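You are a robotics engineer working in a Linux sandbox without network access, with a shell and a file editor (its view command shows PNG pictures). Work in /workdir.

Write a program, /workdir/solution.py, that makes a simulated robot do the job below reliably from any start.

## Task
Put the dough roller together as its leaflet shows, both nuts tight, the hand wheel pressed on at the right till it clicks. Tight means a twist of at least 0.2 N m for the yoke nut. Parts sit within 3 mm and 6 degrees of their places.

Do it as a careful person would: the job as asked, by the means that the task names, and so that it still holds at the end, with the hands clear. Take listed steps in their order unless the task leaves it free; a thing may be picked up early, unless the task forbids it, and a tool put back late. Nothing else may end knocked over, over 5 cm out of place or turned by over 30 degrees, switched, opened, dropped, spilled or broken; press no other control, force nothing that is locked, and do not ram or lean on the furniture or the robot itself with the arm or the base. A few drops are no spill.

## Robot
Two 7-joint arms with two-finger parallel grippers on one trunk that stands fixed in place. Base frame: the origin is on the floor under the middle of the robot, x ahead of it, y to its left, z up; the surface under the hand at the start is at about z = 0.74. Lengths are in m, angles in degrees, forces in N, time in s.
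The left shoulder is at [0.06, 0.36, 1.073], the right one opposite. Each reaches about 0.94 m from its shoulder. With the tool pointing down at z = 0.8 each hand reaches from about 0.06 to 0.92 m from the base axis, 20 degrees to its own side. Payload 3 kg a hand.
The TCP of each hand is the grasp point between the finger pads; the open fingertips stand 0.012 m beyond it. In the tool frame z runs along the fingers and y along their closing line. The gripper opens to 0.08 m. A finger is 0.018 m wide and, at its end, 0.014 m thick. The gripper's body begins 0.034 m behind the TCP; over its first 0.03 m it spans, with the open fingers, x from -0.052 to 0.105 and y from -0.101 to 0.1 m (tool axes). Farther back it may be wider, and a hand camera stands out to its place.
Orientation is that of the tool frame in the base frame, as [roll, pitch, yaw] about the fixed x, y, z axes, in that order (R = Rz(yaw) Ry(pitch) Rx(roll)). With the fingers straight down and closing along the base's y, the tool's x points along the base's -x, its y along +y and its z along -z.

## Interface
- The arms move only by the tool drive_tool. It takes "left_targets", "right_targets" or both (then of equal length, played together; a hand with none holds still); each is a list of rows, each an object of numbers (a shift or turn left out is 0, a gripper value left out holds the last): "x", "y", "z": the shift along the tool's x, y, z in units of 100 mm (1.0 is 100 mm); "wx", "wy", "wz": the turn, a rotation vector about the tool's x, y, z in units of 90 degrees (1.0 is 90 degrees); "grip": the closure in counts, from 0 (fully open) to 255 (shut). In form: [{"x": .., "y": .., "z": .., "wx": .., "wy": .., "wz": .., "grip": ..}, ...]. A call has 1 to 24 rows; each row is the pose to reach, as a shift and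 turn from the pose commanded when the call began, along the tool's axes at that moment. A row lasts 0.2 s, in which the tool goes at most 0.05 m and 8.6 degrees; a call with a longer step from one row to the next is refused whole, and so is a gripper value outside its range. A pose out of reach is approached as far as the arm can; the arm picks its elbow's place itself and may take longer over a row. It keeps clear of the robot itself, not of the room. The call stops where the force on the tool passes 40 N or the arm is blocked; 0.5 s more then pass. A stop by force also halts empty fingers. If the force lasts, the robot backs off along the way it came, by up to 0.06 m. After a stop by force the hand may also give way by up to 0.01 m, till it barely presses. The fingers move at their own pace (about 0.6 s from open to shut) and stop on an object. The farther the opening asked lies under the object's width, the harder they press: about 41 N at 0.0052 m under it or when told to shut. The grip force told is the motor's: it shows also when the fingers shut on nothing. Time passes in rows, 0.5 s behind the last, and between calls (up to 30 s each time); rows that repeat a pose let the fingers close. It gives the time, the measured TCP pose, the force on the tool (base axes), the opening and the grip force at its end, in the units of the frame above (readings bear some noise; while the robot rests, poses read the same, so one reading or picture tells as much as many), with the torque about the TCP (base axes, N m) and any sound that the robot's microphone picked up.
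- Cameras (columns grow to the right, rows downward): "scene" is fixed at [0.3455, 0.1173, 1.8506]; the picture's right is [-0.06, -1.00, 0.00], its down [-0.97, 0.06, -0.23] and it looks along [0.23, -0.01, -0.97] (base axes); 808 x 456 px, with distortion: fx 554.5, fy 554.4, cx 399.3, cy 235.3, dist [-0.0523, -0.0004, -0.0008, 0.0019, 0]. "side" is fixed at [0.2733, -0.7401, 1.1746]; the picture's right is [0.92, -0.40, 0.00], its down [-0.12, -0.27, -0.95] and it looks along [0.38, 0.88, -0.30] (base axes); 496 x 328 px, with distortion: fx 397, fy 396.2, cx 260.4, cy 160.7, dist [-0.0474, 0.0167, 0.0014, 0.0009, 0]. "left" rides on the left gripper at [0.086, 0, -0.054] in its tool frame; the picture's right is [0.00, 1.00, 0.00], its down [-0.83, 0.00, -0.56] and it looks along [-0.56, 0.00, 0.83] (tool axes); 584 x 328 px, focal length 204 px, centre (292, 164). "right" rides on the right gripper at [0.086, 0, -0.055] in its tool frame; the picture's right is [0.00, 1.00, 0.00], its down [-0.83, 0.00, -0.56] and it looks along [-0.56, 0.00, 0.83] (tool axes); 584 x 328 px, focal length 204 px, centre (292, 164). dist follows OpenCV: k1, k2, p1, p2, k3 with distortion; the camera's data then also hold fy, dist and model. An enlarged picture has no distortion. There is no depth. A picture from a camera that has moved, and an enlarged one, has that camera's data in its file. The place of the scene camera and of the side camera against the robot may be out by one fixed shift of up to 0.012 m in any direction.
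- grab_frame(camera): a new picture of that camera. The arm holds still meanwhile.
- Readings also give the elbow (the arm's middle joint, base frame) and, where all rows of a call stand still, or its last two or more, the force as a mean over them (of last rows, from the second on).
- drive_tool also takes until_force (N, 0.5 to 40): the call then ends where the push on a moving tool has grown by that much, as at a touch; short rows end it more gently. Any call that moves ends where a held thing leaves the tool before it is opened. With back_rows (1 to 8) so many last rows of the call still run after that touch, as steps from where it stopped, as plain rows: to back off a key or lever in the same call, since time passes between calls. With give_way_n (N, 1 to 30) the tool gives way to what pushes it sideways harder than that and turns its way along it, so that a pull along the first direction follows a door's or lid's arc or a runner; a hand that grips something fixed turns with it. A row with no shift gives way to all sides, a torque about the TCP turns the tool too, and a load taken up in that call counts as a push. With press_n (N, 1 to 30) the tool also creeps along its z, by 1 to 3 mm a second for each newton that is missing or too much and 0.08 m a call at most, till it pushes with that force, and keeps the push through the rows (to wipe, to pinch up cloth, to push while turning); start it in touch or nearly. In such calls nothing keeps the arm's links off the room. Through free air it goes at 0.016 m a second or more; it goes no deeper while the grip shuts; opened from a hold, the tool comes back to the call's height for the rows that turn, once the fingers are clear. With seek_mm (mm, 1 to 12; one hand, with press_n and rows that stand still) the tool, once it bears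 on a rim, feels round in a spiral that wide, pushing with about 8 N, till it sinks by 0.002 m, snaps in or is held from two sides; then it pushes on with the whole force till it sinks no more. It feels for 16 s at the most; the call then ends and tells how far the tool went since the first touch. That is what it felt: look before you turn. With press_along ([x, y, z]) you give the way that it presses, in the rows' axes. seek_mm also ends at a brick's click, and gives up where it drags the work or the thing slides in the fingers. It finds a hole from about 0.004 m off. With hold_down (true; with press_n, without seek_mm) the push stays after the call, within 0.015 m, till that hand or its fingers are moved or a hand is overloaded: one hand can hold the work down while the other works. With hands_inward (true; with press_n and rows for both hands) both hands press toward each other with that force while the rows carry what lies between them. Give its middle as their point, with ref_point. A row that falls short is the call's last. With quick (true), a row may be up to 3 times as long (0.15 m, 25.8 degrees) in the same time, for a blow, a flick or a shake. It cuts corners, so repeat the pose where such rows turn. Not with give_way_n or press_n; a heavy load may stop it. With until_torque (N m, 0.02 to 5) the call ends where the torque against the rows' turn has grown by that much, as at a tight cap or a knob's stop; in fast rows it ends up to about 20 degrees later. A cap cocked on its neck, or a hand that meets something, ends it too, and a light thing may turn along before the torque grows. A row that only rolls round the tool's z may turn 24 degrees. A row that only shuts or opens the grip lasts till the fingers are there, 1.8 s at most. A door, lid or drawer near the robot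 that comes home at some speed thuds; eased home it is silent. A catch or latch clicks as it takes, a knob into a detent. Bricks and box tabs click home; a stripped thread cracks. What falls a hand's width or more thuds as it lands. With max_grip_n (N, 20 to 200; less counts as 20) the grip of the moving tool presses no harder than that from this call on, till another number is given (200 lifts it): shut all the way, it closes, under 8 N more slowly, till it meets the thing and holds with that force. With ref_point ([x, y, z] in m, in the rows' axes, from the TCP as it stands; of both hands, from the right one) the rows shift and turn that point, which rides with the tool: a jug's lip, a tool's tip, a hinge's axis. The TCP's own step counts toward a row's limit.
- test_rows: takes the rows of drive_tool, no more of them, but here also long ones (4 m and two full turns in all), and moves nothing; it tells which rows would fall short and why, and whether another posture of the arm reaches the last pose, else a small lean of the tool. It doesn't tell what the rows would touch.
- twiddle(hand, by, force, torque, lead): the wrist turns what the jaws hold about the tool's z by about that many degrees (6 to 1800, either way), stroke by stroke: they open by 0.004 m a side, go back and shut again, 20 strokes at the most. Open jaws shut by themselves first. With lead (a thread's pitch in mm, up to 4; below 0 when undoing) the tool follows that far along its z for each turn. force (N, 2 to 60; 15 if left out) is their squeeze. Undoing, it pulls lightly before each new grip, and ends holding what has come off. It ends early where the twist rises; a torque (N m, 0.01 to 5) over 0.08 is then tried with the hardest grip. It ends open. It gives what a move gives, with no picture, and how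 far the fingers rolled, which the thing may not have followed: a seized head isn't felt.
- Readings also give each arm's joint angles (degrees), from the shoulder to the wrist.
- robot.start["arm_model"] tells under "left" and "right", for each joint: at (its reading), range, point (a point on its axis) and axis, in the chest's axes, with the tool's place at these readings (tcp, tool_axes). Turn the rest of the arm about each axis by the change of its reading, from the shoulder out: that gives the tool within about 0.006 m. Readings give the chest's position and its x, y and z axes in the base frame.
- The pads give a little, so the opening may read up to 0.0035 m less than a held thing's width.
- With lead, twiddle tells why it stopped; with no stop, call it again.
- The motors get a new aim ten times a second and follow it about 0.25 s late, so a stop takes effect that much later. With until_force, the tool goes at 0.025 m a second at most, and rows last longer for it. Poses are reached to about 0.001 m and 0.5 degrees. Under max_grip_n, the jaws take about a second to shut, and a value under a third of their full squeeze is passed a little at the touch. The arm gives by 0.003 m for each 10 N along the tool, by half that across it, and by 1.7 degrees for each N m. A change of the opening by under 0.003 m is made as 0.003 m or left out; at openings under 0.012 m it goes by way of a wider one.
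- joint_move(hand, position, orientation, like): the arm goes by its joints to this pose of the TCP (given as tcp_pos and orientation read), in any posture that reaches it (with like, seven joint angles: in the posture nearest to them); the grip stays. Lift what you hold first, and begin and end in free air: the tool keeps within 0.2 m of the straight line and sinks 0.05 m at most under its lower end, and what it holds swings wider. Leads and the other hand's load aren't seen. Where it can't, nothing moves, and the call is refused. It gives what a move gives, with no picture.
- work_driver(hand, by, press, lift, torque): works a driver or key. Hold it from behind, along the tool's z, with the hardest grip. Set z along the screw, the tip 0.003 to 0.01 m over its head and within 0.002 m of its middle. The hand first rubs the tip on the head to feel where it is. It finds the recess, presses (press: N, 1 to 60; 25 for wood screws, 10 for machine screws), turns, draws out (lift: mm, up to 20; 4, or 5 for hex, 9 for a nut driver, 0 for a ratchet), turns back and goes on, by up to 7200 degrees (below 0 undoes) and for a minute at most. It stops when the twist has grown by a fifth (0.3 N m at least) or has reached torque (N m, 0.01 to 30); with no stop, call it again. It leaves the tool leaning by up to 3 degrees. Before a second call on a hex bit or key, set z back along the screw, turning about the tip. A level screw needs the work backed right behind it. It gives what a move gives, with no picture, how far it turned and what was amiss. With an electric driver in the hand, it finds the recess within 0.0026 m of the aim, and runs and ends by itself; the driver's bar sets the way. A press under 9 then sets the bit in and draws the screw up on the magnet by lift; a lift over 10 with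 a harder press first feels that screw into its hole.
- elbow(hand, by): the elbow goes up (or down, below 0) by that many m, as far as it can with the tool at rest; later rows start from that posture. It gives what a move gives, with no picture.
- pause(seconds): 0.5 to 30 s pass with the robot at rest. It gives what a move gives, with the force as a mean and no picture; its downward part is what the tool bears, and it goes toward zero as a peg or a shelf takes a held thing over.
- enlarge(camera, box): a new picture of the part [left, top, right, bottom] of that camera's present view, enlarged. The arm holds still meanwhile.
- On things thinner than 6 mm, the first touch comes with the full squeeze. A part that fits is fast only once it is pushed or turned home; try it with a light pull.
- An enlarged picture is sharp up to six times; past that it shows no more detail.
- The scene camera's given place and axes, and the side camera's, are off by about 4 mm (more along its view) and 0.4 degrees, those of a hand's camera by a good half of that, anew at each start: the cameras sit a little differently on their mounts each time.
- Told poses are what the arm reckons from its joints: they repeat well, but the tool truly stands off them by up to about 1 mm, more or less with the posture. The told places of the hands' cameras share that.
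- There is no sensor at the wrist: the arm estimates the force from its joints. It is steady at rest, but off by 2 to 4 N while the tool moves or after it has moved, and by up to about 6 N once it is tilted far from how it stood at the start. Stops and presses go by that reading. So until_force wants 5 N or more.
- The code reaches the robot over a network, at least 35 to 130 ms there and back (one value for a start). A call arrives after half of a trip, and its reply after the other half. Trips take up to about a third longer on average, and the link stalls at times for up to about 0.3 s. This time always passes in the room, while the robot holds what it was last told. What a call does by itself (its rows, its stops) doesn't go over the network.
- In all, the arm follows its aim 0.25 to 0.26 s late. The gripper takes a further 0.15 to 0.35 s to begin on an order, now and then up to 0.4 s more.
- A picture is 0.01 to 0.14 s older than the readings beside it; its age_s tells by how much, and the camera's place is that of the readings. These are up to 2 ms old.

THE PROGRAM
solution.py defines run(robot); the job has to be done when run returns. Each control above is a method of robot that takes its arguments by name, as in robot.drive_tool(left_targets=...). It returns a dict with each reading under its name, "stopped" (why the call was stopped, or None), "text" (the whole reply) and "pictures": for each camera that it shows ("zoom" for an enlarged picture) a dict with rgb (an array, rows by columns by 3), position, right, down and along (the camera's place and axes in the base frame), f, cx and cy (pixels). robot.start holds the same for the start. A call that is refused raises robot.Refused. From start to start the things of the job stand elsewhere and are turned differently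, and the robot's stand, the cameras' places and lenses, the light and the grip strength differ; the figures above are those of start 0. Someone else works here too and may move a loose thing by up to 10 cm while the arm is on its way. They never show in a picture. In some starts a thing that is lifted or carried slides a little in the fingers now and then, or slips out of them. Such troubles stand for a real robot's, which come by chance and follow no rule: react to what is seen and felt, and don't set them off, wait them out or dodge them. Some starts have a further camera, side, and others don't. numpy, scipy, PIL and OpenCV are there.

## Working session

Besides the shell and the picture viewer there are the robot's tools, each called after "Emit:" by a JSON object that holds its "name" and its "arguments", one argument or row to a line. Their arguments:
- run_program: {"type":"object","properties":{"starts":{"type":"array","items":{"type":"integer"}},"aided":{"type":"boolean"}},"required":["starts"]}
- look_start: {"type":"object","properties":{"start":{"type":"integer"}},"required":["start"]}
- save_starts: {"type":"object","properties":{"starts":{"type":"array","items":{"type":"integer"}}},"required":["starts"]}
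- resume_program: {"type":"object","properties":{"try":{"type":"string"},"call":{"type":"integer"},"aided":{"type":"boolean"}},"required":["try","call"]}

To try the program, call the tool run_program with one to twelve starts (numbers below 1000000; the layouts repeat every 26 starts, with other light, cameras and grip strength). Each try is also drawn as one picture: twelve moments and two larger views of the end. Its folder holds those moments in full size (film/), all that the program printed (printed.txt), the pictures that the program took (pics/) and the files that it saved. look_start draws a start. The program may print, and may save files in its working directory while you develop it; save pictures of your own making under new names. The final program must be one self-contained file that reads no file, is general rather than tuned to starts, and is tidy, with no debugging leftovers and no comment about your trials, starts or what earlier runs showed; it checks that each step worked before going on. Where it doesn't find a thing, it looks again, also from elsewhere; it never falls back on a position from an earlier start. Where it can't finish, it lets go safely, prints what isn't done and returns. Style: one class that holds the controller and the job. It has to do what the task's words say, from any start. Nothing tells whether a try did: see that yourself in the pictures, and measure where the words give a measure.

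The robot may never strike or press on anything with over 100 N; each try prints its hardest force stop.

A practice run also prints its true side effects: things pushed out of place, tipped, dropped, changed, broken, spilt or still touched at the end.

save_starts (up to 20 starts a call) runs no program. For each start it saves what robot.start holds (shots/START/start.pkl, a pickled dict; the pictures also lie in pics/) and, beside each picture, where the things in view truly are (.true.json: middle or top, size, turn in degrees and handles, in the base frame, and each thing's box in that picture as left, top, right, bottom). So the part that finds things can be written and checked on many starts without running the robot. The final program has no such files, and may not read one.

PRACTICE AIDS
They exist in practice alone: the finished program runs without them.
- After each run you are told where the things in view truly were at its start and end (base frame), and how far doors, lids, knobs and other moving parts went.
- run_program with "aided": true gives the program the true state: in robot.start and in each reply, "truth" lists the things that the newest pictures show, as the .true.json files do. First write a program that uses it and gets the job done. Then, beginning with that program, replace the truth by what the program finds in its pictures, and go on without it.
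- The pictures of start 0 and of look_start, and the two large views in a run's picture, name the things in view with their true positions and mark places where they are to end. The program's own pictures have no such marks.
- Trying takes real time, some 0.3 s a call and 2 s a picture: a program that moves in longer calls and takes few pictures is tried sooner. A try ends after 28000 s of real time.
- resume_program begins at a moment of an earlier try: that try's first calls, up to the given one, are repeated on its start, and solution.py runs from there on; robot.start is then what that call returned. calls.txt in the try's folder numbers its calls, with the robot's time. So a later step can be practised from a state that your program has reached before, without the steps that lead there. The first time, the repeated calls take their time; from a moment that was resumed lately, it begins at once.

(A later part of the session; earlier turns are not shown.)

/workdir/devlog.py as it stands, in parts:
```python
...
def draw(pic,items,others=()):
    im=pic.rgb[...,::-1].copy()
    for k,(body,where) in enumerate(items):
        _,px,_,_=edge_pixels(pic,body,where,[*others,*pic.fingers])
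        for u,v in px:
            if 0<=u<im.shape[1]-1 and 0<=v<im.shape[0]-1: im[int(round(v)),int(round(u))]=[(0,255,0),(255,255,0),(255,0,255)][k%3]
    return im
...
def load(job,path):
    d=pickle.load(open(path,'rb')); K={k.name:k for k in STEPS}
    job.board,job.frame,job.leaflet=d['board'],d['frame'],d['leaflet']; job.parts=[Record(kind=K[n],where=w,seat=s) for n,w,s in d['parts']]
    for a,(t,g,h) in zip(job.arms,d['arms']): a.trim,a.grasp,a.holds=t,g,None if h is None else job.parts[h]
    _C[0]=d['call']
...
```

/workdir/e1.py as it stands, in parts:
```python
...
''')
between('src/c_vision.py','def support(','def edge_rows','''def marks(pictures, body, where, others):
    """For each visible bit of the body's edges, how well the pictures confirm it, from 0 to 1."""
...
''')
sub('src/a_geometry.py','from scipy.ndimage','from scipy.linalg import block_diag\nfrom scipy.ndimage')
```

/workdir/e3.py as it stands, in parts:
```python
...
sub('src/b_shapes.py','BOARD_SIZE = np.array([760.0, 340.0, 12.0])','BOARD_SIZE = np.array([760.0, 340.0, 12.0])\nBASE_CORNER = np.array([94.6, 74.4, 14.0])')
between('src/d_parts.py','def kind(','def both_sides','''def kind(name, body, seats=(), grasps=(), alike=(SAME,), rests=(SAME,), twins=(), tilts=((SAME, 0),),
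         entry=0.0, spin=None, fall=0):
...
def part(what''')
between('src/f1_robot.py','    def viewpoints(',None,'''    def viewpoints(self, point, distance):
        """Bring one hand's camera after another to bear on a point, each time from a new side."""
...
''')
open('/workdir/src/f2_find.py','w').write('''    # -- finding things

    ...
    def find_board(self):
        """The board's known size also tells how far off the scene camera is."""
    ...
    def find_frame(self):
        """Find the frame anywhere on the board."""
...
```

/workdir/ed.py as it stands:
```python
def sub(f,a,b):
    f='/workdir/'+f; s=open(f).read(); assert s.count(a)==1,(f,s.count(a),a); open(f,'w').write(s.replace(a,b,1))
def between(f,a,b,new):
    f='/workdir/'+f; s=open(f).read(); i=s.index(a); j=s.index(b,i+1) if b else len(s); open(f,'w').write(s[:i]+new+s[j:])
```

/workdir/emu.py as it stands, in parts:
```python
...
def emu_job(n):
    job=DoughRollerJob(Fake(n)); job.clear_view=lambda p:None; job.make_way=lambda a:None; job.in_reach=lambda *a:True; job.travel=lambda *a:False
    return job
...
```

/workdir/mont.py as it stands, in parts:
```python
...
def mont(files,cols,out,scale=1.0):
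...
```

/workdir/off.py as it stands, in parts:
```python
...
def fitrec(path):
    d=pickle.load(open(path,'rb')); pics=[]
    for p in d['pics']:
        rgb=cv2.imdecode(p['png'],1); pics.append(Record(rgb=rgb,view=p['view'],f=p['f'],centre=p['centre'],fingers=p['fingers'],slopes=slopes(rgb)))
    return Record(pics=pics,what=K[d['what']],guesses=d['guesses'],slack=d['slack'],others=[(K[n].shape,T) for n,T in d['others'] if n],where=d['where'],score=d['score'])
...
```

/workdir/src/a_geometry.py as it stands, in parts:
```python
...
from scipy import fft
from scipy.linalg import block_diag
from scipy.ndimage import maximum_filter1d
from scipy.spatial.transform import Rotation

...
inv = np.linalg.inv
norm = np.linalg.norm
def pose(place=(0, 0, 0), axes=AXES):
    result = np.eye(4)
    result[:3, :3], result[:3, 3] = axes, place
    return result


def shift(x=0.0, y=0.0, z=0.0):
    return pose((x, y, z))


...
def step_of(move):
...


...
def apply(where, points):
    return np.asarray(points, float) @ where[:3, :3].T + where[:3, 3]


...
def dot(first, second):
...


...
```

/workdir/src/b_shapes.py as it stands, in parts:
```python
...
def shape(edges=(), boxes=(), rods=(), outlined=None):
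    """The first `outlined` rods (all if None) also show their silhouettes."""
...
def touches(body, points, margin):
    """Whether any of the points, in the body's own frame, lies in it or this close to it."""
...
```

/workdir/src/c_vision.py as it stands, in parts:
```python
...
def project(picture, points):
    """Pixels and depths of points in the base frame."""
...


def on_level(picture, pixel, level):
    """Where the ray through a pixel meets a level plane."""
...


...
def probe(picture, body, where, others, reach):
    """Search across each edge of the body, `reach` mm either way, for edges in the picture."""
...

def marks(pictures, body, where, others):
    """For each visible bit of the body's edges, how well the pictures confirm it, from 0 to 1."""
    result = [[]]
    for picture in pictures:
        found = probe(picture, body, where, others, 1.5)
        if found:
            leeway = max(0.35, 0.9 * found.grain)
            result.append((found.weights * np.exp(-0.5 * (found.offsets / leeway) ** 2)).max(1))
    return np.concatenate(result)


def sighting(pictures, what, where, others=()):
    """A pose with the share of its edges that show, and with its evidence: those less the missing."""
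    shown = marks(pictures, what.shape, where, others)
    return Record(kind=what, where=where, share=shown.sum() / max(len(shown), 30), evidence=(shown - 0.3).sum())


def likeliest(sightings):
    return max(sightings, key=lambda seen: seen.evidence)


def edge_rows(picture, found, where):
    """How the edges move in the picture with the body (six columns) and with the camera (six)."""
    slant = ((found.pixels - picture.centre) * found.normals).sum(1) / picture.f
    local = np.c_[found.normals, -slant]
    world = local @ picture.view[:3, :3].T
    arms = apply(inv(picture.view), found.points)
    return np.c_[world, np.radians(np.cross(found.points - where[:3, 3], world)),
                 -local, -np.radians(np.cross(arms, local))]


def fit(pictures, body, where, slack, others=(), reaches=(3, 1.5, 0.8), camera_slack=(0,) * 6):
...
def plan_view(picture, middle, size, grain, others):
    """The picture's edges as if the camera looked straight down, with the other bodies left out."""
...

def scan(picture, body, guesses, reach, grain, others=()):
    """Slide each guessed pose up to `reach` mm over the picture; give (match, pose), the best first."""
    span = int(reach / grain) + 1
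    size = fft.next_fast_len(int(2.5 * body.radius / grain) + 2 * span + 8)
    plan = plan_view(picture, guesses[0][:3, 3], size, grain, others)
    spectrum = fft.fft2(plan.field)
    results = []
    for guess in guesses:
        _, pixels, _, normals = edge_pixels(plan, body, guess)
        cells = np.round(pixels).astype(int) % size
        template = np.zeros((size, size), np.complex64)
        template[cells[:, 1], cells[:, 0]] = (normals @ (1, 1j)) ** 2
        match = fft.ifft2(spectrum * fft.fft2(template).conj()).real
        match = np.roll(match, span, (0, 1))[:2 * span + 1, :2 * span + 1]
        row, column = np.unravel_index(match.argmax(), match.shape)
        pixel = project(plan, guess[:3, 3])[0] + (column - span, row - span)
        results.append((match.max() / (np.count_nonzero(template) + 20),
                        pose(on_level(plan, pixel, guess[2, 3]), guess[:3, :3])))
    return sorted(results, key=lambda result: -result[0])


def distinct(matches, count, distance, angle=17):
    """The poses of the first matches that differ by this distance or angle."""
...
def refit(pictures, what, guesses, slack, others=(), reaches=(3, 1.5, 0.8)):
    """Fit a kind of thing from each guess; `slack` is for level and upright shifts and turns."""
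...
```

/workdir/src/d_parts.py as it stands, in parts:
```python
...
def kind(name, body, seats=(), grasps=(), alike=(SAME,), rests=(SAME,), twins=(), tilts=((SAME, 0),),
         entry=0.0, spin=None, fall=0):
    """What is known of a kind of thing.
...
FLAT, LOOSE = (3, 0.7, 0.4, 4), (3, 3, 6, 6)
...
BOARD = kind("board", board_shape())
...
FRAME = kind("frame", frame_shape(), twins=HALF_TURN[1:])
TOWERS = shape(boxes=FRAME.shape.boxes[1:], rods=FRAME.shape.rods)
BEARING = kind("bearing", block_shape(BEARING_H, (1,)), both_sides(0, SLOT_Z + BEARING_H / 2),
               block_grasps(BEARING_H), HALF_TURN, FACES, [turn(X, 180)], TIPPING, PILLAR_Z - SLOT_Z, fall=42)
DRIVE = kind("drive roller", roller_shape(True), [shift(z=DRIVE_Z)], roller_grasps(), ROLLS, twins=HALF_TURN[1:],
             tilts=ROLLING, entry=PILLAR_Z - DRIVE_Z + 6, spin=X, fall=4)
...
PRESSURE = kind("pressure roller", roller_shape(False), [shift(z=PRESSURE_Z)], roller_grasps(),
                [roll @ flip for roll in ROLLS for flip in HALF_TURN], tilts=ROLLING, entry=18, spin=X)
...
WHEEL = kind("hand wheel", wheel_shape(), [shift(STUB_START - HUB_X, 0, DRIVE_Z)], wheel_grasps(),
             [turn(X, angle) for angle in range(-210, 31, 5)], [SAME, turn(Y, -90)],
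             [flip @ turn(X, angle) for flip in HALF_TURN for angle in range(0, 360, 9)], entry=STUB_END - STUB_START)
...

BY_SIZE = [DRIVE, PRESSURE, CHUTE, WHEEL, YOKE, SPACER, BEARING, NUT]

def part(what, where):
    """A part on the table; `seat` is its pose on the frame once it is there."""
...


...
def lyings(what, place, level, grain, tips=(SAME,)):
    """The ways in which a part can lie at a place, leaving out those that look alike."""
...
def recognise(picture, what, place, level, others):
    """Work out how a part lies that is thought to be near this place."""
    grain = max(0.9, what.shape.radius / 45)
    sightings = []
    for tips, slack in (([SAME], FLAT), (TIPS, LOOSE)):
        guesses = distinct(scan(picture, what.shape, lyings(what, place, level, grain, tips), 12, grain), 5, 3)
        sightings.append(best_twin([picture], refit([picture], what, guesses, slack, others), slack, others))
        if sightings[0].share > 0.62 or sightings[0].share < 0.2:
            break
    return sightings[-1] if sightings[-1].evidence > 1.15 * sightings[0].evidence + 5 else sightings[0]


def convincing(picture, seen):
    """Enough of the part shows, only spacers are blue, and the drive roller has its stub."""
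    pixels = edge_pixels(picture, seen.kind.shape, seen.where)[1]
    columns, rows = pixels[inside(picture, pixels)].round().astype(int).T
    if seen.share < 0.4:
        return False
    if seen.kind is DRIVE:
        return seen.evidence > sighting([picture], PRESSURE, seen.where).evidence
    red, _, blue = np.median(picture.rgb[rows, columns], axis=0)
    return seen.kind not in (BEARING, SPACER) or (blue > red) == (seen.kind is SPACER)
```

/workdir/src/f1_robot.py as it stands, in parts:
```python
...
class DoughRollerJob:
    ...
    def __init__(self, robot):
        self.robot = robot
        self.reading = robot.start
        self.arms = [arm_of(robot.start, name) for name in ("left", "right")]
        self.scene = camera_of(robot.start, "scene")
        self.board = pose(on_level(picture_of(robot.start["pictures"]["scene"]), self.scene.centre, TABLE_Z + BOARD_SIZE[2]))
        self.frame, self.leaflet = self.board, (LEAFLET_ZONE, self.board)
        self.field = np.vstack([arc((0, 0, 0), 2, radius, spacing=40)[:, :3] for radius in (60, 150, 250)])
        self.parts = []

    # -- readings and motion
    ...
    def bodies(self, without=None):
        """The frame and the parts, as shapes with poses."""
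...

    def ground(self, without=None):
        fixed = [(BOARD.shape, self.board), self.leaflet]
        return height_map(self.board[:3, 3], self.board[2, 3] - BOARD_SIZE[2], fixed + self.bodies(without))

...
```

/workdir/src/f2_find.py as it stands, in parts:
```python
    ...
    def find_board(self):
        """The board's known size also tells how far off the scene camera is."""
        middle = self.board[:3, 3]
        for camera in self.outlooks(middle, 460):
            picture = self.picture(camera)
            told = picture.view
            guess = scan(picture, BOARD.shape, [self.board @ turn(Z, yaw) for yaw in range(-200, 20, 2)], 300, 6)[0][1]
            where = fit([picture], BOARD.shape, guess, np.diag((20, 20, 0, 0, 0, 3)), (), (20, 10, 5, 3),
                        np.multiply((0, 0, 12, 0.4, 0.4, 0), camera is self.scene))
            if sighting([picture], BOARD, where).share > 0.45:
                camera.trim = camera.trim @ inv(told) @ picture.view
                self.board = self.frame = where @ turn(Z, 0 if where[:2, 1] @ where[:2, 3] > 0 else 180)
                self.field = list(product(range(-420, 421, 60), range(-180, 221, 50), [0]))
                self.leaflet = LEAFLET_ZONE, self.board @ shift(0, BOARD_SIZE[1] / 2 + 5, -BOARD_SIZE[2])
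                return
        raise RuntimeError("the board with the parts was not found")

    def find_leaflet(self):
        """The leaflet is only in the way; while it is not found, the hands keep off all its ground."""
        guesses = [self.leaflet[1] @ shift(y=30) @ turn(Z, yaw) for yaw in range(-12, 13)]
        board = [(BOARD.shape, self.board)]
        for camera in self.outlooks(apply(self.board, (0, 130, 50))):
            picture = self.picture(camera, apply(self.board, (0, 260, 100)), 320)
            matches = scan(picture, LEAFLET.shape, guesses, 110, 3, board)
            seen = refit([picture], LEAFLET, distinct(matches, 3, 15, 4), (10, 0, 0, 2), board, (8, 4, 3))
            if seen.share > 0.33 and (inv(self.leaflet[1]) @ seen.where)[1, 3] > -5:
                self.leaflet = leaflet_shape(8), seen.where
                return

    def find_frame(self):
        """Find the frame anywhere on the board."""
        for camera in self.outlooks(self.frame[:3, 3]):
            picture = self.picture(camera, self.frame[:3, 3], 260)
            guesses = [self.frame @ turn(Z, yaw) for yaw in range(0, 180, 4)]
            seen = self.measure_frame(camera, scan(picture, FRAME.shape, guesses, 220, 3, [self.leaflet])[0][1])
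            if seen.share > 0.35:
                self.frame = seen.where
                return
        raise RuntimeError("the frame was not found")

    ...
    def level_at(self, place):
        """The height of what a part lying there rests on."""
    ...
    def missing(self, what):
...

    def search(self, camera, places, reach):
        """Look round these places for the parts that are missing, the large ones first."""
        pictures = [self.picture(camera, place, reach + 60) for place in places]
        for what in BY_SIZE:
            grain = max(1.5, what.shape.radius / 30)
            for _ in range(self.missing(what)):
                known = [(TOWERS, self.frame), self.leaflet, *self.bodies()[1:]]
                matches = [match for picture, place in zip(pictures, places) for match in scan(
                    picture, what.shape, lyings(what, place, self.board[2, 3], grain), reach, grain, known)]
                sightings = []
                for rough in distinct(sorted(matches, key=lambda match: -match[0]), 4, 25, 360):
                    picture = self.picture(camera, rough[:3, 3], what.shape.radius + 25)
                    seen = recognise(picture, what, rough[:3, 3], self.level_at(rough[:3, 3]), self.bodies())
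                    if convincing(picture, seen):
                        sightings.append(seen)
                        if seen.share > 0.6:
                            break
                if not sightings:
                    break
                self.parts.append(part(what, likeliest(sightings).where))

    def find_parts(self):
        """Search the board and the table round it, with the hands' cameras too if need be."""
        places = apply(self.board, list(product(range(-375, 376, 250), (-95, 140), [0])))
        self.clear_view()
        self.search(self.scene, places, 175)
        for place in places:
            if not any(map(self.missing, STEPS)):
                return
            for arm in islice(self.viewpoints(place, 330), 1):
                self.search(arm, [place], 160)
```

View /workdir/v/m.png

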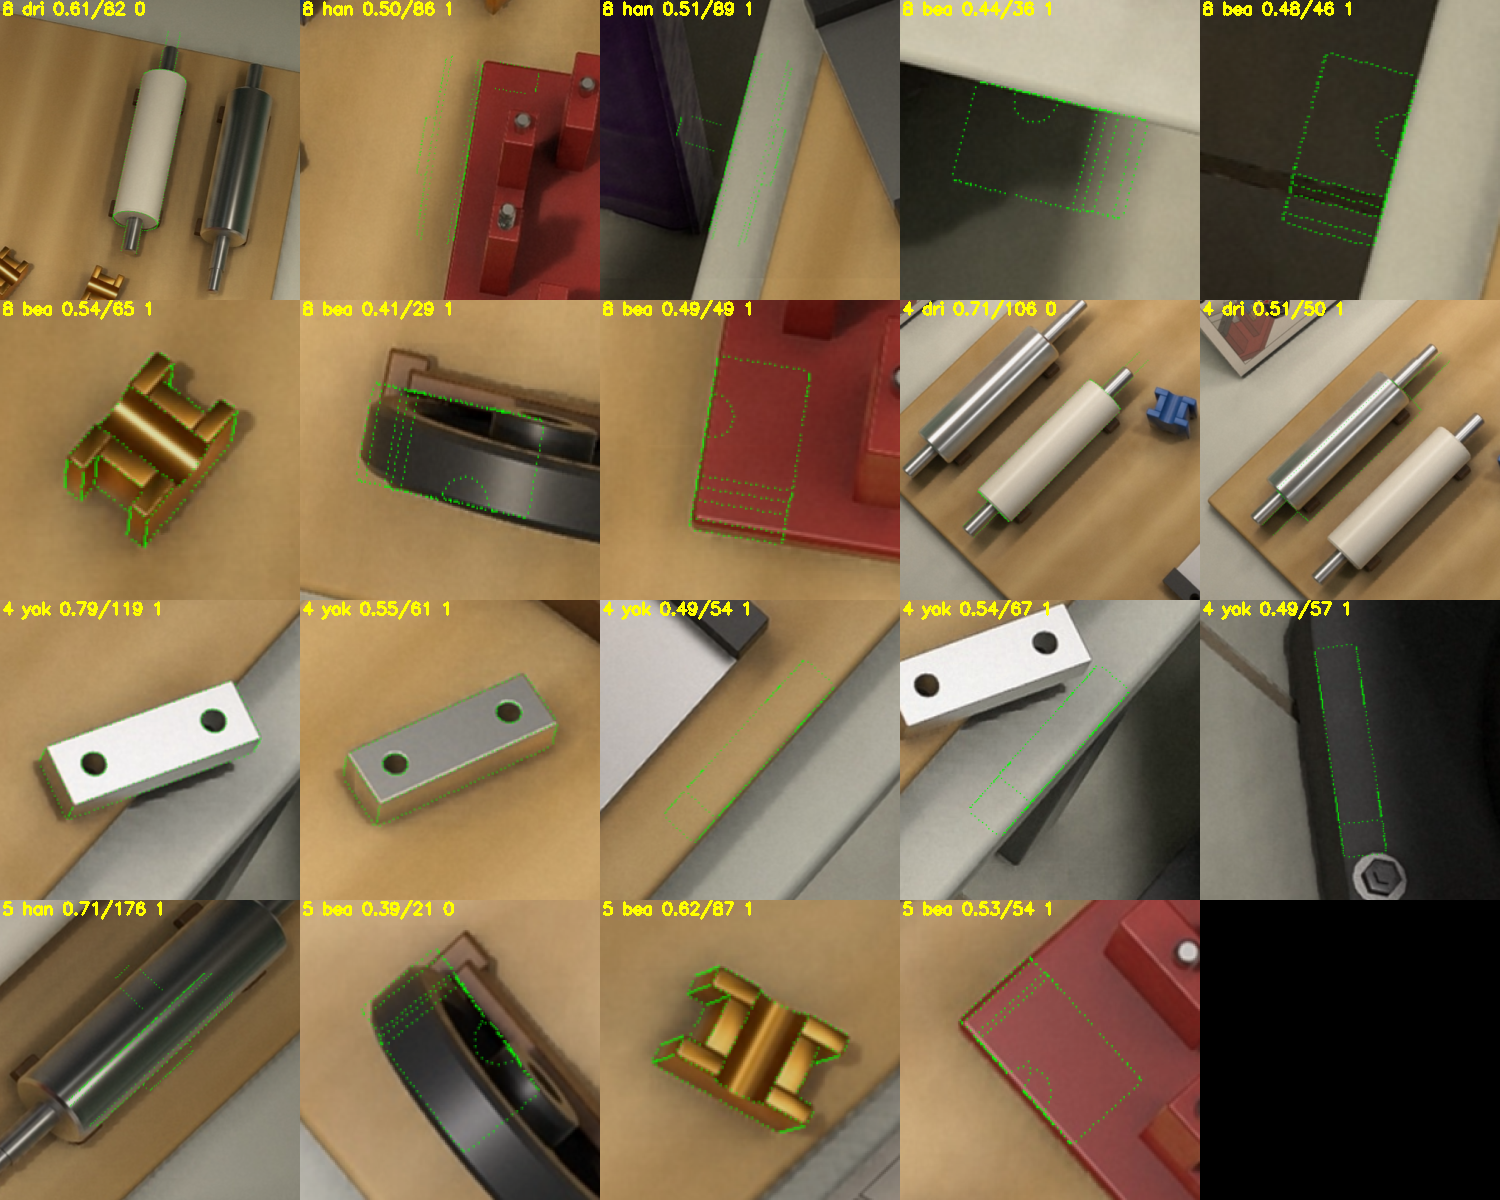

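```bash
cd /workdir; cat > e4.py <<'E'
from ed import *
between('src/c_vision.py','def marks(','def likeliest','''def sighting(pictures, what, where, others=()):
    """How well the pictures bear out a pose.

    share: the part of its edges that shows, in the direction in which least does. evidence: the
    edges that show less those that are missing. Edges that fall together count once.
    """
    shown, due, evidence = np.zeros((2, 2)), 5 * np.eye(2), 0.0
    for picture in pictures:
        found = probe(picture, what.shape, where, others, 1.5)
        if found:
            leeway = max(0.35, 0.9 * found.grain)
            marks = (found.weights * np.exp(-0.5 * (found.offsets / leeway) ** 2)).max(1)
            weights = 1 / KDTree(found.pixels).query_ball_point(found.pixels, 0.7 / found.grain, return_length=True)
            shown += found.normals.T * weights * marks @ found.normals
            due += found.normals.T * weights @ found.normals
            evidence += weights @ (marks - 0.3)
    return Record(kind=what, where=where, share=eigvalsh(shown, due)[0], evidence=evidence)


''')
sub('src/a_geometry.py','import block_diag','import block_diag, eigvalsh')
sub('src/a_geometry.py','from scipy.spatial.transform','from scipy.spatial import KDTree\nfrom scipy.spatial.transform')
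sub('src/c_vision.py','''        template[cells[:, 1], cells[:, 0]] = (normals @ (1, 1j)) ** 2
''','''        rarity = 1 / dot(normals @ (normals.T @ normals), normals)
        template[cells[:, 1], cells[:, 0]] = (normals @ (1, 1j)) ** 2 * rarity
''')
sub('src/c_vision.py','match.max() / (np.count_nonzero(template) + 20)','match.max() / (abs(template).sum() + 20 * rarity.mean())')
sub('src/d_parts.py','grain, tips), 12, grain), 5, 3)','grain, tips), 10 * grain, grain), 5, 3)')
sub('src/f2_find.py','self.level_at(rough[:3, 3]), self.bodies())','self.level_at(rough[:3, 3]), [(BOARD.shape, self.board), *self.bodies()])')
sub('src/d_parts.py','seen.share < 0.4','seen.share < 0.3')
sub('src/d_parts.py','share > 0.62 or sightings[0].share < 0.2','share > 0.55 or sightings[0].share < 0.12')
sub('src/f2_find.py','seen.share > 0.6:','seen.share > 0.5:')
sub('src/f2_find.py','BOARD, where).share > 0.45','BOARD, where).share > 0.35')
sub('src/f2_find.py','seen.share > 0.33 and','seen.share > 0.2 and')
sub('src/f2_find.py','seen.share > 0.35:','seen.share > 0.3:')
E
python3 e4.py; python3 t13.py 0 1 2 3 4 5 6 > tmp/a.txt 2>&1 & python3 t13.py 7 8 9 10 11 12; wait; cat tmp/a.txt
```

```text
7 26s 38pics MISSING [x dri 0.61 on roller] | [x dri 0.23] | [x dri 0.01] | [x dri 0.07] | pre 0.61 d3 | chu 0.63 d2 | chu 0.70 d3 | [x han 0.00] | han 0.59 d1 | yok 0.66 d2 | yok 0.61 d1 | [x spa 0.30] | spa 0.70 d2 | [x spa 0.30] | [x spa 0.34] | spa 0.69 d2 | ~bea 0.29 d11 tilt 29/0 UPSIDE | [WRONG bea 0.34] | [x bea 0.24 on ke nut] | [x bea 0.34] | ~bea 0.29 d11 tilt 29/0 UPSIDE | [x bea 0.24 on ke nut] | [WRONG bea 0.34] | [x bea 0.27] | nut 0.63 d2 | nut 0.63 d2
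8 24s 40pics MISSING [x dri 0.59 on roller] | [x dri 0.02] | [x dri 0.01] | [x dri 0.09] | pre 0.39 d3 | [x pre 0.11] | [x pre 0.01] | [x pre 0.05] | chu 0.68 d1 | chu 0.67 d1 | [x han 0.14 on spacer] | [x han 0.02] | [x han 0.01] | [x han 0.02] | yok 0.70 d1 | yok 0.80 d0 | spa 0.61 d0 | spa 0.65 d0 | [x bea 0.19] | ~bea 0.27 d14 tilt 73/0 | [x bea 0.30] | [WRONG bea 0.35] | [x bea 0.19] | ~bea 0.27 d14 tilt 73/0 | [x bea 0.30] | [x bea 0.16 on ke nut] | nut 0.65 d0 | nut 0.70 d1
9 23s 35pics  [x dri 0.54 on roller] | [x dri 0.04] | [x dri 0.16] | dri 0.37 d3 | pre 0.55 d3 | chu 0.72 d3 | chu 0.45 d3 | [x chu 0.10 on  wheel] | [x chu 0.05] | [x chu 0.12 on  board] | [x han 0.03 on r yoke] | [x han 0.20 on spacer] | han 0.48 d2 | [x han 0.07] | yok 0.57 d1 | yok 0.64 d2 | spa 0.60 d2 | [x spa 0.40 on earing] | spa 0.58 d2 | bea 0.59 d4 tilt 90/90 | bea 0.67 d2 | nut 0.61 d2 | nut 0.60 d1
10 17s 30pics MISSING [x dri 0.60 on roller] | [x dri 0.10] | [x dri 0.19] | [x dri 0.13] | pre 0.64 d2 | chu 0.70 d1 | chu 0.76 d3 | [x han 0.06 on  wheel] | han 0.57 d2 | yok 0.77 d2 | yok 0.64 d2 | spa 0.71 d1 | [x spa 0.53 on earing] | spa 0.67 d1 | bea 0.59 d0 | bea 0.68 d1 | nut 0.63 d2 | nut 0.66 d2
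11 23s 36pics MISSING [x dri 0.56 on roller] | [x dri 0.02 on spacer] | [x dri 0.06] | [x dri 0.07] | pre 0.53 d3 | chu 0.60 d1 | chu 0.70 d2 | [x han 0.03] | [x han 0.11 on  wheel] | [x han 0.11 on spacer] | [x han 0.05] | yok 0.65 d1 | yok 0.64 d1 | [x spa 0.32 on earing] | spa 0.70 d2 | [x spa 0.32 on earing] | spa 0.74 d2 | bea 0.53 d3 tilt 90/90 | [x bea 0.09] | [x bea 0.11] | [x bea 0.26 on roller] | [x bea 0.20 on ke nut] | nut 0.57 d2 | nut 0.62 d1
12 18s 29pics  [x dri 0.60 on roller] | dri 0.37 d3 | [x dri 0.25] | [x dri 0.30 on roller] | pre 0.71 d2 | chu 0.60 d1 | chu 0.51 d1 | [x han 0.00] | han 0.55 d2 | yok 0.69 d3 | yok 0.61 d3 | spa 0.57 d1 tilt 90/90 | spa 0.62 d1 | bea 0.66 d3 tilt 26/27 | bea 0.64 d1 | nut 0.55 d2 | nut 0.61 d2
0 16s 31pics MISSING [x dri 0.66 on roller] | [x dri 0.10] | [x dri 0.02] | ~dri 0.20 d11 | pre 0.68 d2 | chu 0.69 d1 | chu 0.68 d1 | [x han 0.01] | [x han 0.07] | [x han 0.00] | [x han 0.07 on earing] | yok 0.71 d0 | yok 0.59 d2 | spa 0.71 d1 | spa 0.59 d1 | bea 0.68 d1 tilt 90/90 | bea 0.72 d1 | nut 0.64 d1 | nut 0.56 d1
1 17s 33pics MISSING [x dri 0.65 on roller] | [WRONG dri 0.31] | [x dri 0.11] | [x dri 0.08 on roller] | pre 0.72 d6 | chu 0.68 d2 | chu 0.75 d2 | [x han 0.07 on earing] | [x han 0.01 on spacer] | [x han 0.04] | [x han 0.05] | yok 0.68 d1 | yok 0.61 d1 | [x spa 0.62 on earing] | spa 0.69 d1 | [x spa 0.62 on earing] | spa 0.71 d1 | bea 0.71 d1 | bea 0.69 d1 | nut 0.60 d0 | nut 0.57 d1
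2 21s 34pics MISSING [x dri 0.67 on roller] | [x dri 0.01] | [x dri 0.10] | [x dri 0.00] | pre 0.74 d5 | chu 0.68 d1 | chu 0.78 d1 | [x han 0.02] | [x han 0.04 on  wheel] | [x han 0.22] | [x han 0.00] | yok 0.69 d1 | yok 0.69 d1 | spa 0.63 d0 | [x spa 0.53 on earing] | [x spa 0.25 on roller] | spa 0.59 d1 | bea 0.69 d1 | [x bea 0.22 on roller] | bea 0.56 d2 | nut 0.60 d0 | nut 0.52 d0
3 23s 34pics MISSING [x dri 0.68 on roller] | [x dri 0.12] | [x dri 0.08] | [x dri 0.68 on roller] | pre 0.69 d3 | chu 0.63 d1 | chu 0.70 d1 | [x han 0.01 on  wheel] | [x han 0.09 on spacer] | [x han 0.21] | [x han 0.12 on spacer] | yok 0.65 d2 | yok 0.70 d2 | spa 0.71 d0 | spa 0.69 d1 | bea 0.72 d0 | bea 0.38 d14 tilt 74/0 | [x bea 0.17] | [x bea 0.22] | [x bea 0.11 on ke nut] | nut 0.63 d2 | nut 0.57 d1
4 19s 34pics  [x dri 0.67 on roller] | dri 0.49 d2 | [x dri 0.08] | [x dri 0.67 on roller] | pre 0.71 d2 | chu 0.71 d2 | chu 0.71 d2 | han 0.52 d3 | yok 0.63 d0 | yok 0.46 d3 | [x yok 0.26] | [x yok 0.24] | [x yok 0.04] | spa 0.57 d3 tilt 90/90 | spa 0.65 d2 | bea 0.63 d1 | bea 0.69 d2 | nut 0.52 d0 | nut 0.40 d2 | [x nut 0.10] | [x nut 0.13] | [x nut 0.11 on earing]
5 19s 35pics MISSING [x dri 0.61 on roller] | [x dri 0.01] | [x dri 0.06] | [x dri 0.12] | pre 0.62 d2 | chu 0.59 d0 | chu 0.71 d1 | [x han 0.04] | [x han 0.06] | [x han 0.01] | [x han 0.04] | yok 0.73 d0 | yok 0.60 d1 | spa 0.68 d0 | spa 0.68 d1 | [x bea 0.20] | bea 0.60 d0 | [x bea 0.20] | [x bea 0.22 on  wheel] | [x bea 0.26] | [WRONG bea 0.31] | nut 0.66 d0 | nut 0.67 d0
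6 23s 35pics  [x dri 0.70 on roller] | dri 0.41 d11 | [x dri 0.23] | [x dri 0.05] | pre 0.71 d3 | chu 0.59 d4 | chu 0.60 d2 | [x han 0.05 on earing] | han 0.46 d3 | [x han 0.16 on spacer] | [x han 0.08] | yok 0.53 d2 | yok 0.58 d3 | spa 0.71 d1 | spa 0.58 d2 | bea 0.53 d2 tilt 90/90 | [x bea 0.23] | bea 0.56 d2 | nut 0.53 d1 | nut 0.48 d2 | [x nut 0.10] | [x nut 0.17 on earing] | [x nut 0.09]
```

```bash
cd /workdir; cat > e5.py <<'E'
from ed import *
sub('src/c_vision.py','''        row, column = np.unravel_index(match.argmax(), match.shape)
        pixel = project(plan, guess[:3, 3])[0] + (column - span, row - span)
        results.append((match.max() / (abs(template).sum() + 20 * rarity.mean()),
                        pose(on_level(plan, pixel, guess[2, 3]), guess[:3, :3])))
    return sorted(results, key=lambda result: -result[0])
''','''        for value, pixel in peaks(match / (abs(template).sum() + 20 * rarity.mean()), 3):
            place = on_level(plan, project(plan, guess[:3, 3])[0] + pixel - span, guess[2, 3])
            results.append((value, pose(place, guess[:3, :3])))
    return sorted(results, key=lambda result: -result[0])


def busy_spots(picture, middle, reach, others):
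    """Places where edges of all directions crowd together, as on a small part: (strength, pose)."""
    plan = plan_view(picture, middle, int(2 * reach), 1.0, others)
    busy = gaussian_filter(abs(plan.field), 8) - abs(gaussian_filter(plan.field, 8))
    return [(value, pose(on_level(plan, pixel, middle[2]))) for value, pixel in peaks(busy, 12)]
''')
sub('src/c_vision.py','def scan(','''def peaks(image, count):
    """The highest local maxima: (value, pixel)."""
    rows, columns = np.nonzero(image == cv2.dilate(image, np.ones((3, 3))))
    order = np.argsort(-image[rows, columns])[:count]
    return zip(image[rows, columns][order], np.c_[columns, rows][order])


def scan(''')
sub('src/a_geometry.py','import maximum_filter1d','import gaussian_filter, maximum_filter1d')
sub('src/d_parts.py','10 * grain, grain), 5, 3)','8 + 4 * grain, grain), 8, 2.5)')
sub('src/d_parts.py','BY_SIZE = [','RACKS = {DRIVE.name: (-275, 120, 20), PRESSURE.name: (-275, 50, 20), WHEEL.name: (336, 101, 40)}\nBY_SIZE = [')
sub('src/d_parts.py','''TOWERS = shape(boxes=FRAME.shape.boxes[1:], rods=FRAME.shape.rods)
''','''TOWERS, CHOCKS = (shape(boxes=body.boxes[1:], rods=body.rods) for body in (FRAME.shape, BOARD.shape))
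''')
sub('src/d_parts.py','seen.share < 0.3','seen.share < 0.33')
between('src/f2_find.py','    def search(','    def find_parts','''    def leads(self, what, pictures, places, reach):
        """Yield the places at which a part of this kind may be, the likeliest first."""
        if what.name in RACKS:
            yield apply(self.board, RACKS[what.name])
        known = [(TOWERS, self.frame), (CHOCKS, self.board), self.leaflet, *self.bodies()[1:]]
        grain, matches = max(1.5, what.shape.radius / 30), []
        for picture, place in zip(pictures, places):
            if what.shape.radius < 30:
                matches += busy_spots(picture, place + Z * 15, reach, known)
            else:
                matches += scan(picture, what.shape, lyings(what, place, place[2], grain), reach, grain, known)
        for where in distinct(sorted(matches, key=lambda match: -match[0]), 10, 20, 360):
            yield where[:3, 3]

    def search(self, camera, places, reach):
        """Look round these places for the parts that are missing, the large ones first."""
        pictures = [self.picture(camera, place, reach + 60) for place in places]
        for what in filter(self.missing, BY_SIZE):
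            sightings = []
            for place in self.leads(what, pictures, places, reach):
                picture = self.picture(camera, place, what.shape.radius + 25)
                seen = recognise(picture, what, place, self.level_at(place), self.sight_blocks())
                if convincing(picture, seen) and not self.spoken_for(seen, sightings):
                    sightings.append(seen)
                if sum(seen.share > 0.45 for seen in sightings) == self.missing(what):
                    break
            sightings.sort(key=lambda seen: -seen.share)
            self.parts += [part(what, seen.where) for seen in sightings[:self.missing(what)]]

    def spoken_for(self, seen, sightings):
        """Whether a place is taken by another part, or was found empty from close by."""
        place = seen.where[:3, 3]
        bodies = [*self.bodies()[1:], *((other.kind.shape, other.where) for other in sightings)]
        return (any(touches(body, apply(inv(where), [place]), 3) for body, where in bodies)
                or any(what is seen.kind and norm(place - spot) < 5 for what, spot in self.mirages))

''')
sub('src/f1_robot.py','        self.parts = []\n','        self.parts, self.mirages = [], []\n')
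sub('src/f1_robot.py','    def ground(','''    def sight_blocks(self, without=None):
        return [(CHOCKS, self.board), *self.bodies(without)]

    def ground(''')
E
python3 e5.py; python3 t13.py 0 1 2 3 4 5 6 > tmp/a.txt 2>&1 & python3 t13.py 7 8 9 10 11 12; wait; cat tmp/a.txt
```

```text
7 23s 44pics MISSING ~dri 0.42 d6 | [x dri 0.21] | [x dri 0.60 on roller] | [x dri 0.14] | [x dri 0.01] | [x dri 0.07] | [x dri 0.12] | [x dri 0.15] | [x dri 0.10] | [x dri 0.05] | [x dri 0.01] | pre 0.59 d3 | chu 0.70 d2 | chu 0.68 d3 | han 0.59 d1 | yok 0.61 d2 | yok 0.60 d1 | [x spa 0.47 on earing] | [x spa 0.34 on earing] | spa 0.33 d12 tilt 24/0 | spa 0.66 d2 | [x spa 0.21 on ke nut] | [x spa 0.29] | [x spa 0.08 on earing] | ~spa 0.66 d2 | [x spa 0.35 on earing] | [x spa 0.17 on ke nut] | bea 0.65 d1 | bea 0.60 d6 tilt 26/27 | nut 0.63 d2 | [x nut 0.09] | nut 0.63 d2
8 34s 48pics MISSING ~dri 0.35 d2 | [x dri 0.02] | [x dri 0.59 on roller] | [x dri 0.01] | [x dri 0.09] | [x dri 0.00] | [x dri 0.00] | [x dri 0.01] | [x dri 0.04] | [x dri 0.24] | [x dri 0.01] | pre 0.63 d2 | chu 0.68 d1 | chu 0.65 d1 | han 0.42 d2 | [x han 0.14 on spacer] | [x han 0.04] | [x han 0.02 on spacer] | [x han 0.02] | [x han 0.01] | [x han 0.33] | [x han 0.03] | [x han 0.07] | [x han 0.12 on r yoke] | [x han 0.08] | yok 0.70 d1 | yok 0.72 d0 | spa 0.62 d0 | [x spa 0.39 on earing] | [x spa 0.47 on earing] | [x spa 0.46 on earing] | spa 0.65 d0 | bea 0.51 d0 | bea 0.53 d0 | nut 0.70 d1 | nut 0.65 d0
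9 24s 47pics  dri 0.38 d3 | [x dri 0.54 on roller] | [x dri 0.04] | [x dri 0.09 on ke nut] | [x dri 0.25] | [x dri 0.04] | [x dri 0.25] | [x dri 0.08] | [x dri 0.10] | ~dri 0.38 d3 | [x dri 0.55 on roller] | pre 0.55 d3 | chu 0.70 d3 | ~chu 0.45 d3 | chu 0.45 d3 | [x chu 0.01] | [x chu 0.23] | [x chu 0.02] | [x chu 0.20] | [x chu 0.15 on  wheel] | [x chu 0.22] | [x chu 0.02] | han 0.50 d2 | yok 0.57 d1 | yok 0.64 d2 | spa 0.60 d2 | spa 0.58 d2 | bea 0.67 d2 | [x bea 0.19 on ke nut] | [x bea 0.20 on ke nut] | ~bea 0.39 d4 | [x bea 0.15] | bea 0.59 d4 tilt 90/90 | nut 0.60 d1 | nut 0.61 d2
10 25s 48pics MISSING dri 0.42 d2 | [x dri 0.10] | [x dri 0.07] | [x dri 0.11] | [x dri 0.18 on earing] | [x dri 0.08] | [x dri 0.10] | [x dri 0.15 on earing] | [x dri 0.61 on roller] | [x dri 0.23 on  chute] | [x dri 0.20] | pre 0.64 d2 | chu 0.70 d1 | chu 0.74 d3 | han 0.57 d2 | yok 0.69 d2 | yok 0.64 d2 | spa 0.71 d1 | [x spa 0.51 on earing] | [x spa 0.43 on earing] | ~spa 0.17 d9 tilt 70/0 | [x spa 0.51 on earing] | ~spa 0.47 d7 tilt 17/0 | ~spa 0.10 d7 tilt 90/0 | ~spa 0.22 d7 tilt 23/0 | [x spa 0.11 on ke nut] | [x spa 0.19 on ke nut] | bea 0.59 d0 | ~bea 0.58 d0 | [x bea 0.27 on spacer] | bea 0.68 d1 | [x nut 0.09 on spacer] | [x nut 0.09 on spacer] | [x nut 0.10 on spacer] | nut 0.66 d2 | nut 0.63 d2
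11 13s 28pics  dri 0.45 d5 | pre 0.53 d3 | chu 0.59 d1 | chu 0.68 d2 | han 0.53 d2 | yok 0.66 d1 | yok 0.64 d1 | spa 0.74 d2 | spa 0.70 d2 | bea 0.56 d3 tilt 24/26 | [x bea 0.23] | bea 0.52 d7 tilt 90/90 | [x nut 0.09] | nut 0.62 d1 | [x nut 0.02] | nut 0.57 d2
12 27s 45pics MISSING dri 0.38 d3 | [x dri 0.60 on roller] | ~dri 0.37 d3 | [x dri 0.25] | [x dri 0.30 on roller] | [x dri 0.02] | [x dri 0.26] | [x dri 0.15 on roller] | [x dri 0.04] | [x dri 0.17] | [x dri 0.14] | pre 0.71 d2 | chu 0.61 d1 | chu 0.51 d1 | han 0.54 d2 | yok 0.68 d3 | yok 0.61 d3 | [x spa 0.36 on earing] | [x spa 0.37 on earing] | ~spa 0.27 d9 tilt 72/90 | [x spa 0.36 on earing] | spa 0.63 d1 | [x spa 0.40 on earing] | [x spa 0.30] | ~spa 0.63 d1 | [x spa 0.19 on ke nut] | [x spa 0.14 on ke nut] | bea 0.66 d3 tilt 26/27 | bea 0.64 d1 | [x nut 0.20 on spacer] | [x nut 0.08] | nut 0.60 d2 | nut 0.55 d2
0 10s 29pics  dri 0.50 d5 | pre 0.68 d2 | chu 0.67 d1 | chu 0.68 d1 | han 0.56 d1 | yok 0.67 d0 | yok 0.58 d2 | [x spa 0.52 on earing] | spa 0.71 d1 | spa 0.59 d1 | bea 0.73 d1 | bea 0.65 d9 tilt 83/90 | nut 0.64 d1 | [x nut 0.11] | [x nut 0.05] | [x nut 0.09] | nut 0.55 d1
1 13s 38pics  dri 0.39 d2 | [x dri 0.12] | [x dri 0.64 on roller] | [x dri 0.08] | [x dri 0.05 on roller] | [x dri 0.26] | [x dri 0.18] | [x dri 0.07 on roller] | [x dri 0.10] | [x dri 0.07 on roller] | [x dri 0.17] | pre 0.63 d2 | chu 0.69 d2 | chu 0.75 d2 | han 0.58 d1 | yok 0.67 d1 | yok 0.61 d1 | [x spa 0.62 on earing] | spa 0.72 d1 | [x spa 0.48 on earing] | ~spa 0.05 d2 | spa 0.69 d1 | bea 0.70 d1 | bea 0.69 d1 | nut 0.60 d0 | nut 0.57 d1
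2 16s 39pics  dri 0.40 d3 | [x dri 0.67 on roller] | [x dri 0.01] | [x dri 0.07] | [x dri 0.03] | [x dri 0.00] | [x dri 0.01] | [x dri 0.00] | [x dri 0.00] | [x dri 0.03] | [x dri 0.12] | pre 0.68 d3 | chu 0.68 d1 | chu 0.78 d1 | han 0.55 d1 | yok 0.64 d0 | yok 0.69 d1 | [x spa 0.49 on earing] | spa 0.62 d0 | [x spa 0.40 on earing] | spa 0.60 d1 | bea 0.69 d1 | bea 0.55 d2 | nut 0.60 d0 | [x nut 0.02] | [x nut 0.09] | nut 0.52 d0
3 15s 30pics  dri 0.45 d3 | pre 0.70 d3 | chu 0.61 d1 | chu 0.71 d1 | han 0.50 d1 | yok 0.65 d2 | yok 0.65 d2 | [x spa 0.40 on earing] | [x spa 0.48 on earing] | spa 0.70 d1 | [x spa 0.40 on earing] | spa 0.71 d0 | bea 0.64 d1 | bea 0.49 d7 tilt 9/0 | [x nut 0.08] | nut 0.63 d2 | [x nut 0.09] | nut 0.57 d1
4 20s 41pics  dri 0.49 d2 | pre 0.70 d2 | chu 0.71 d2 | chu 0.72 d2 | han 0.52 d3 | yok 0.63 d0 | yok 0.46 d3 | [x spa 0.55 on earing] | [x spa 0.43 on earing] | spa 0.62 d2 | [x spa 0.10] | ~spa 0.62 d2 | [x spa 0.43 on earing] | [x spa 0.08 on ke nut] | [x spa 0.03] | spa 0.36 d10 tilt 79/90 | [x spa 0.07 on ke nut] | bea 0.70 d2 | bea 0.61 d1 | [x nut 0.09] | nut 0.52 d0 | [x nut 0.05] | nut 0.40 d2 | [x nut 0.06] | [x nut 0.19] | [x nut 0.08] | [x nut 0.11] | [x nut 0.05] | [x nut 0.06]
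5 16s 36pics MISSING ~dri 0.26 d2 | [x dri 0.00] | [x dri 0.00] | [x dri 0.09] | [x dri 0.12] | [x dri 0.25] | [x dri 0.61 on roller] | [x dri 0.29] | [x dri 0.06] | [x dri 0.01] | [x dri 0.08] | pre 0.62 d2 | chu 0.58 d0 | chu 0.67 d1 | han 0.47 d2 | yok 0.73 d0 | yok 0.60 d1 | spa 0.68 d0 | [x spa 0.38 on earing] | spa 0.67 d1 | bea 0.60 d0 | bea 0.60 d0 | nut 0.66 d0 | nut 0.68 d0
6 22s 39pics  dri 0.49 d2 | pre 0.76 d1 | chu 0.59 d4 | chu 0.61 d2 | han 0.46 d3 | yok 0.53 d2 | yok 0.58 d3 | [x spa 0.56 on earing] | [x spa 0.33 on earing] | spa 0.57 d2 | spa 0.71 d1 | bea 0.56 d2 | ~bea 0.24 d9 tilt 84/90 | ~bea 0.32 d7 tilt 85/90 | [x bea 0.18 on ke nut] | [x bea 0.22] | [x bea 0.11] | [x bea 0.16 on ke nut] | [x bea 0.18] | [x bea 0.21 on spacer] | [WRONG bea 0.34] | [x nut 0.19 on earing] | [x nut 0.15 on earing] | nut 0.53 d1 | [x nut 0.06] | [x nut 0.07] | nut 0.48 d2
```

```bash
cd /workdir; cat > t15.py <<'E'
from t13 import *
import copy
D2=copy.copy(DRIVE); D2.shape=copy.copy(DRIVE.shape); D2.shape.outlined=DRIVE.shape.rods[1:]
ims=[]
for n in range(13):
    job=emu_job(n); job.clear_view=lambda:None; job.find_board(); job.find_frame()
    place=apply(job.board,RACKS[DRIVE.name]); p=job.picture(job.scene,place,135); out=[]
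    for W in (DRIVE,D2):
        s=recognise(p,W,place,job.board[2,3],[(CHOCKS,job.board)]); out.append('%.2f/%.0f %s'%(s.share,s.evidence,step_of(inv(job.board@pose(RACKS[DRIVE.name]))@s.where).round(1)))
    print(n,*out)
for f in sorted(glob.glob('runs/011_start2/fit*.pkl')):
    d=pickle.load(open(f,'rb'))
    if d['what']!=DRIVE.name: continue
    r=fitrec(f)
    for W in (DRIVE,D2):
        s=refit(r.pics,W,[r.where@shift(1,1.5,0)],LOOSE,r.others); print(f[-10:],'%.2f/%.0f'%(s.share,s.evidence),step_of(inv(r.where)@s.where))
    ims.append(draw(r.pics[0],[(DRIVE.shape,r.where)],r.others))
mont(ims[:4],2,'v/m.png')
E
python3 t15.py
```

```text
0 0.49/102 [ -0.8   1.6  -5.  -22.    1.7   1.3] 0.45/43 [-0.4  1.7 -0.7 22.   2.9 -0.4]
1 0.40/92 [ 0.7  2.7 -2.3 -0.   0.2  0. ] 0.35/20 [ 0.1  4.3 -2.2  0.  -0.1  1.2]
2 0.38/82 [-0.7  1.3 -2.4 -0.  -0.5 -0. ] 0.38/29 [-1.1  2.9 -1.9 -0.  -0.2 -1.3]
3 0.45/83 [ 2.4  2.1 -2.4 -0.   0.1  0.1] 0.47/54 [  2.3   2.8  -4.3 -22.    0.2   0.2]
4 0.49/87 [ 3.5  0.  -2.2  0.  -0.2  0.2] 0.49/57 [ 3.5 -0.  -2.1  0.  -0.2  0.2]
5 0.26/5 [-1.9 -0.6 -2.   0.  -0.2  3.9] 0.37/21 [-0.6  2.1 -1.3 22.  -2.2  2. ]
6 0.49/96 [  2.6   0.1  -2.1 -22.   -1.1  -0.3] 0.41/41 [  2.6 -11.6  -3.7 -22.   -0.6  -0. ]
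7 0.42/43 [ 3.3 -6.1 -2.   0.  -0.   0.5] 0.38/24 [ 3.4 -0.7 -2.2  0.  -0.1  3.3]
8 0.35/67 [-0.3 -0.3 -2.   0.  -0.1  0.1] 0.33/11 [-0.3 -0.6 -2.  -0.  -0.1  0.1]
9 0.37/56 [ 1.2  1.3 -2.2 -0.   0.   0.1] 0.37/33 [ 1.2  1.2 -2.1 -0.   0.   0.1]
10 0.43/74 [ 0.3 -0.6 -2.2 -0.   0.3 -0.1] 0.32/32 [ 0.4 -6.6 -2.  -0.   0.   0. ]
11 0.45/87 [  0.5   3.3  -4.8 -22.    2.3   1.5] 0.31/37 [ 1.  -9.4 -4.2 22.   1.8  0.4]
12 0.38/29 [ 2.6 -0.  -2.1 -0.   0.   0.9] 0.40/26 [ 2.5  1.8 -2.1 -0.   0.   2.1]
fit009.pkl 0.49/86 [ 0.31  0.1  -1.06  0.    0.11  0.02]
fit009.pkl 0.50/49 [ 0.39  0.24 -1.67 -0.   -0.34 -0.08]
fit010.pkl 0.61/68 [-0.03 -0.    0.44  0.   -0.18 -0.  ]
fit010.pkl 0.63/36 [ 0.1   0.08 -0.08  0.   -0.48 -0.  ]
fit012.pkl 0.49/56 [ 0.93 -0.11  0.53 -0.    1.66  0.22]
fit012.pkl 0.51/31 [ 0.6  -0.65  1.74 -0.01  2.73  0.56]
```

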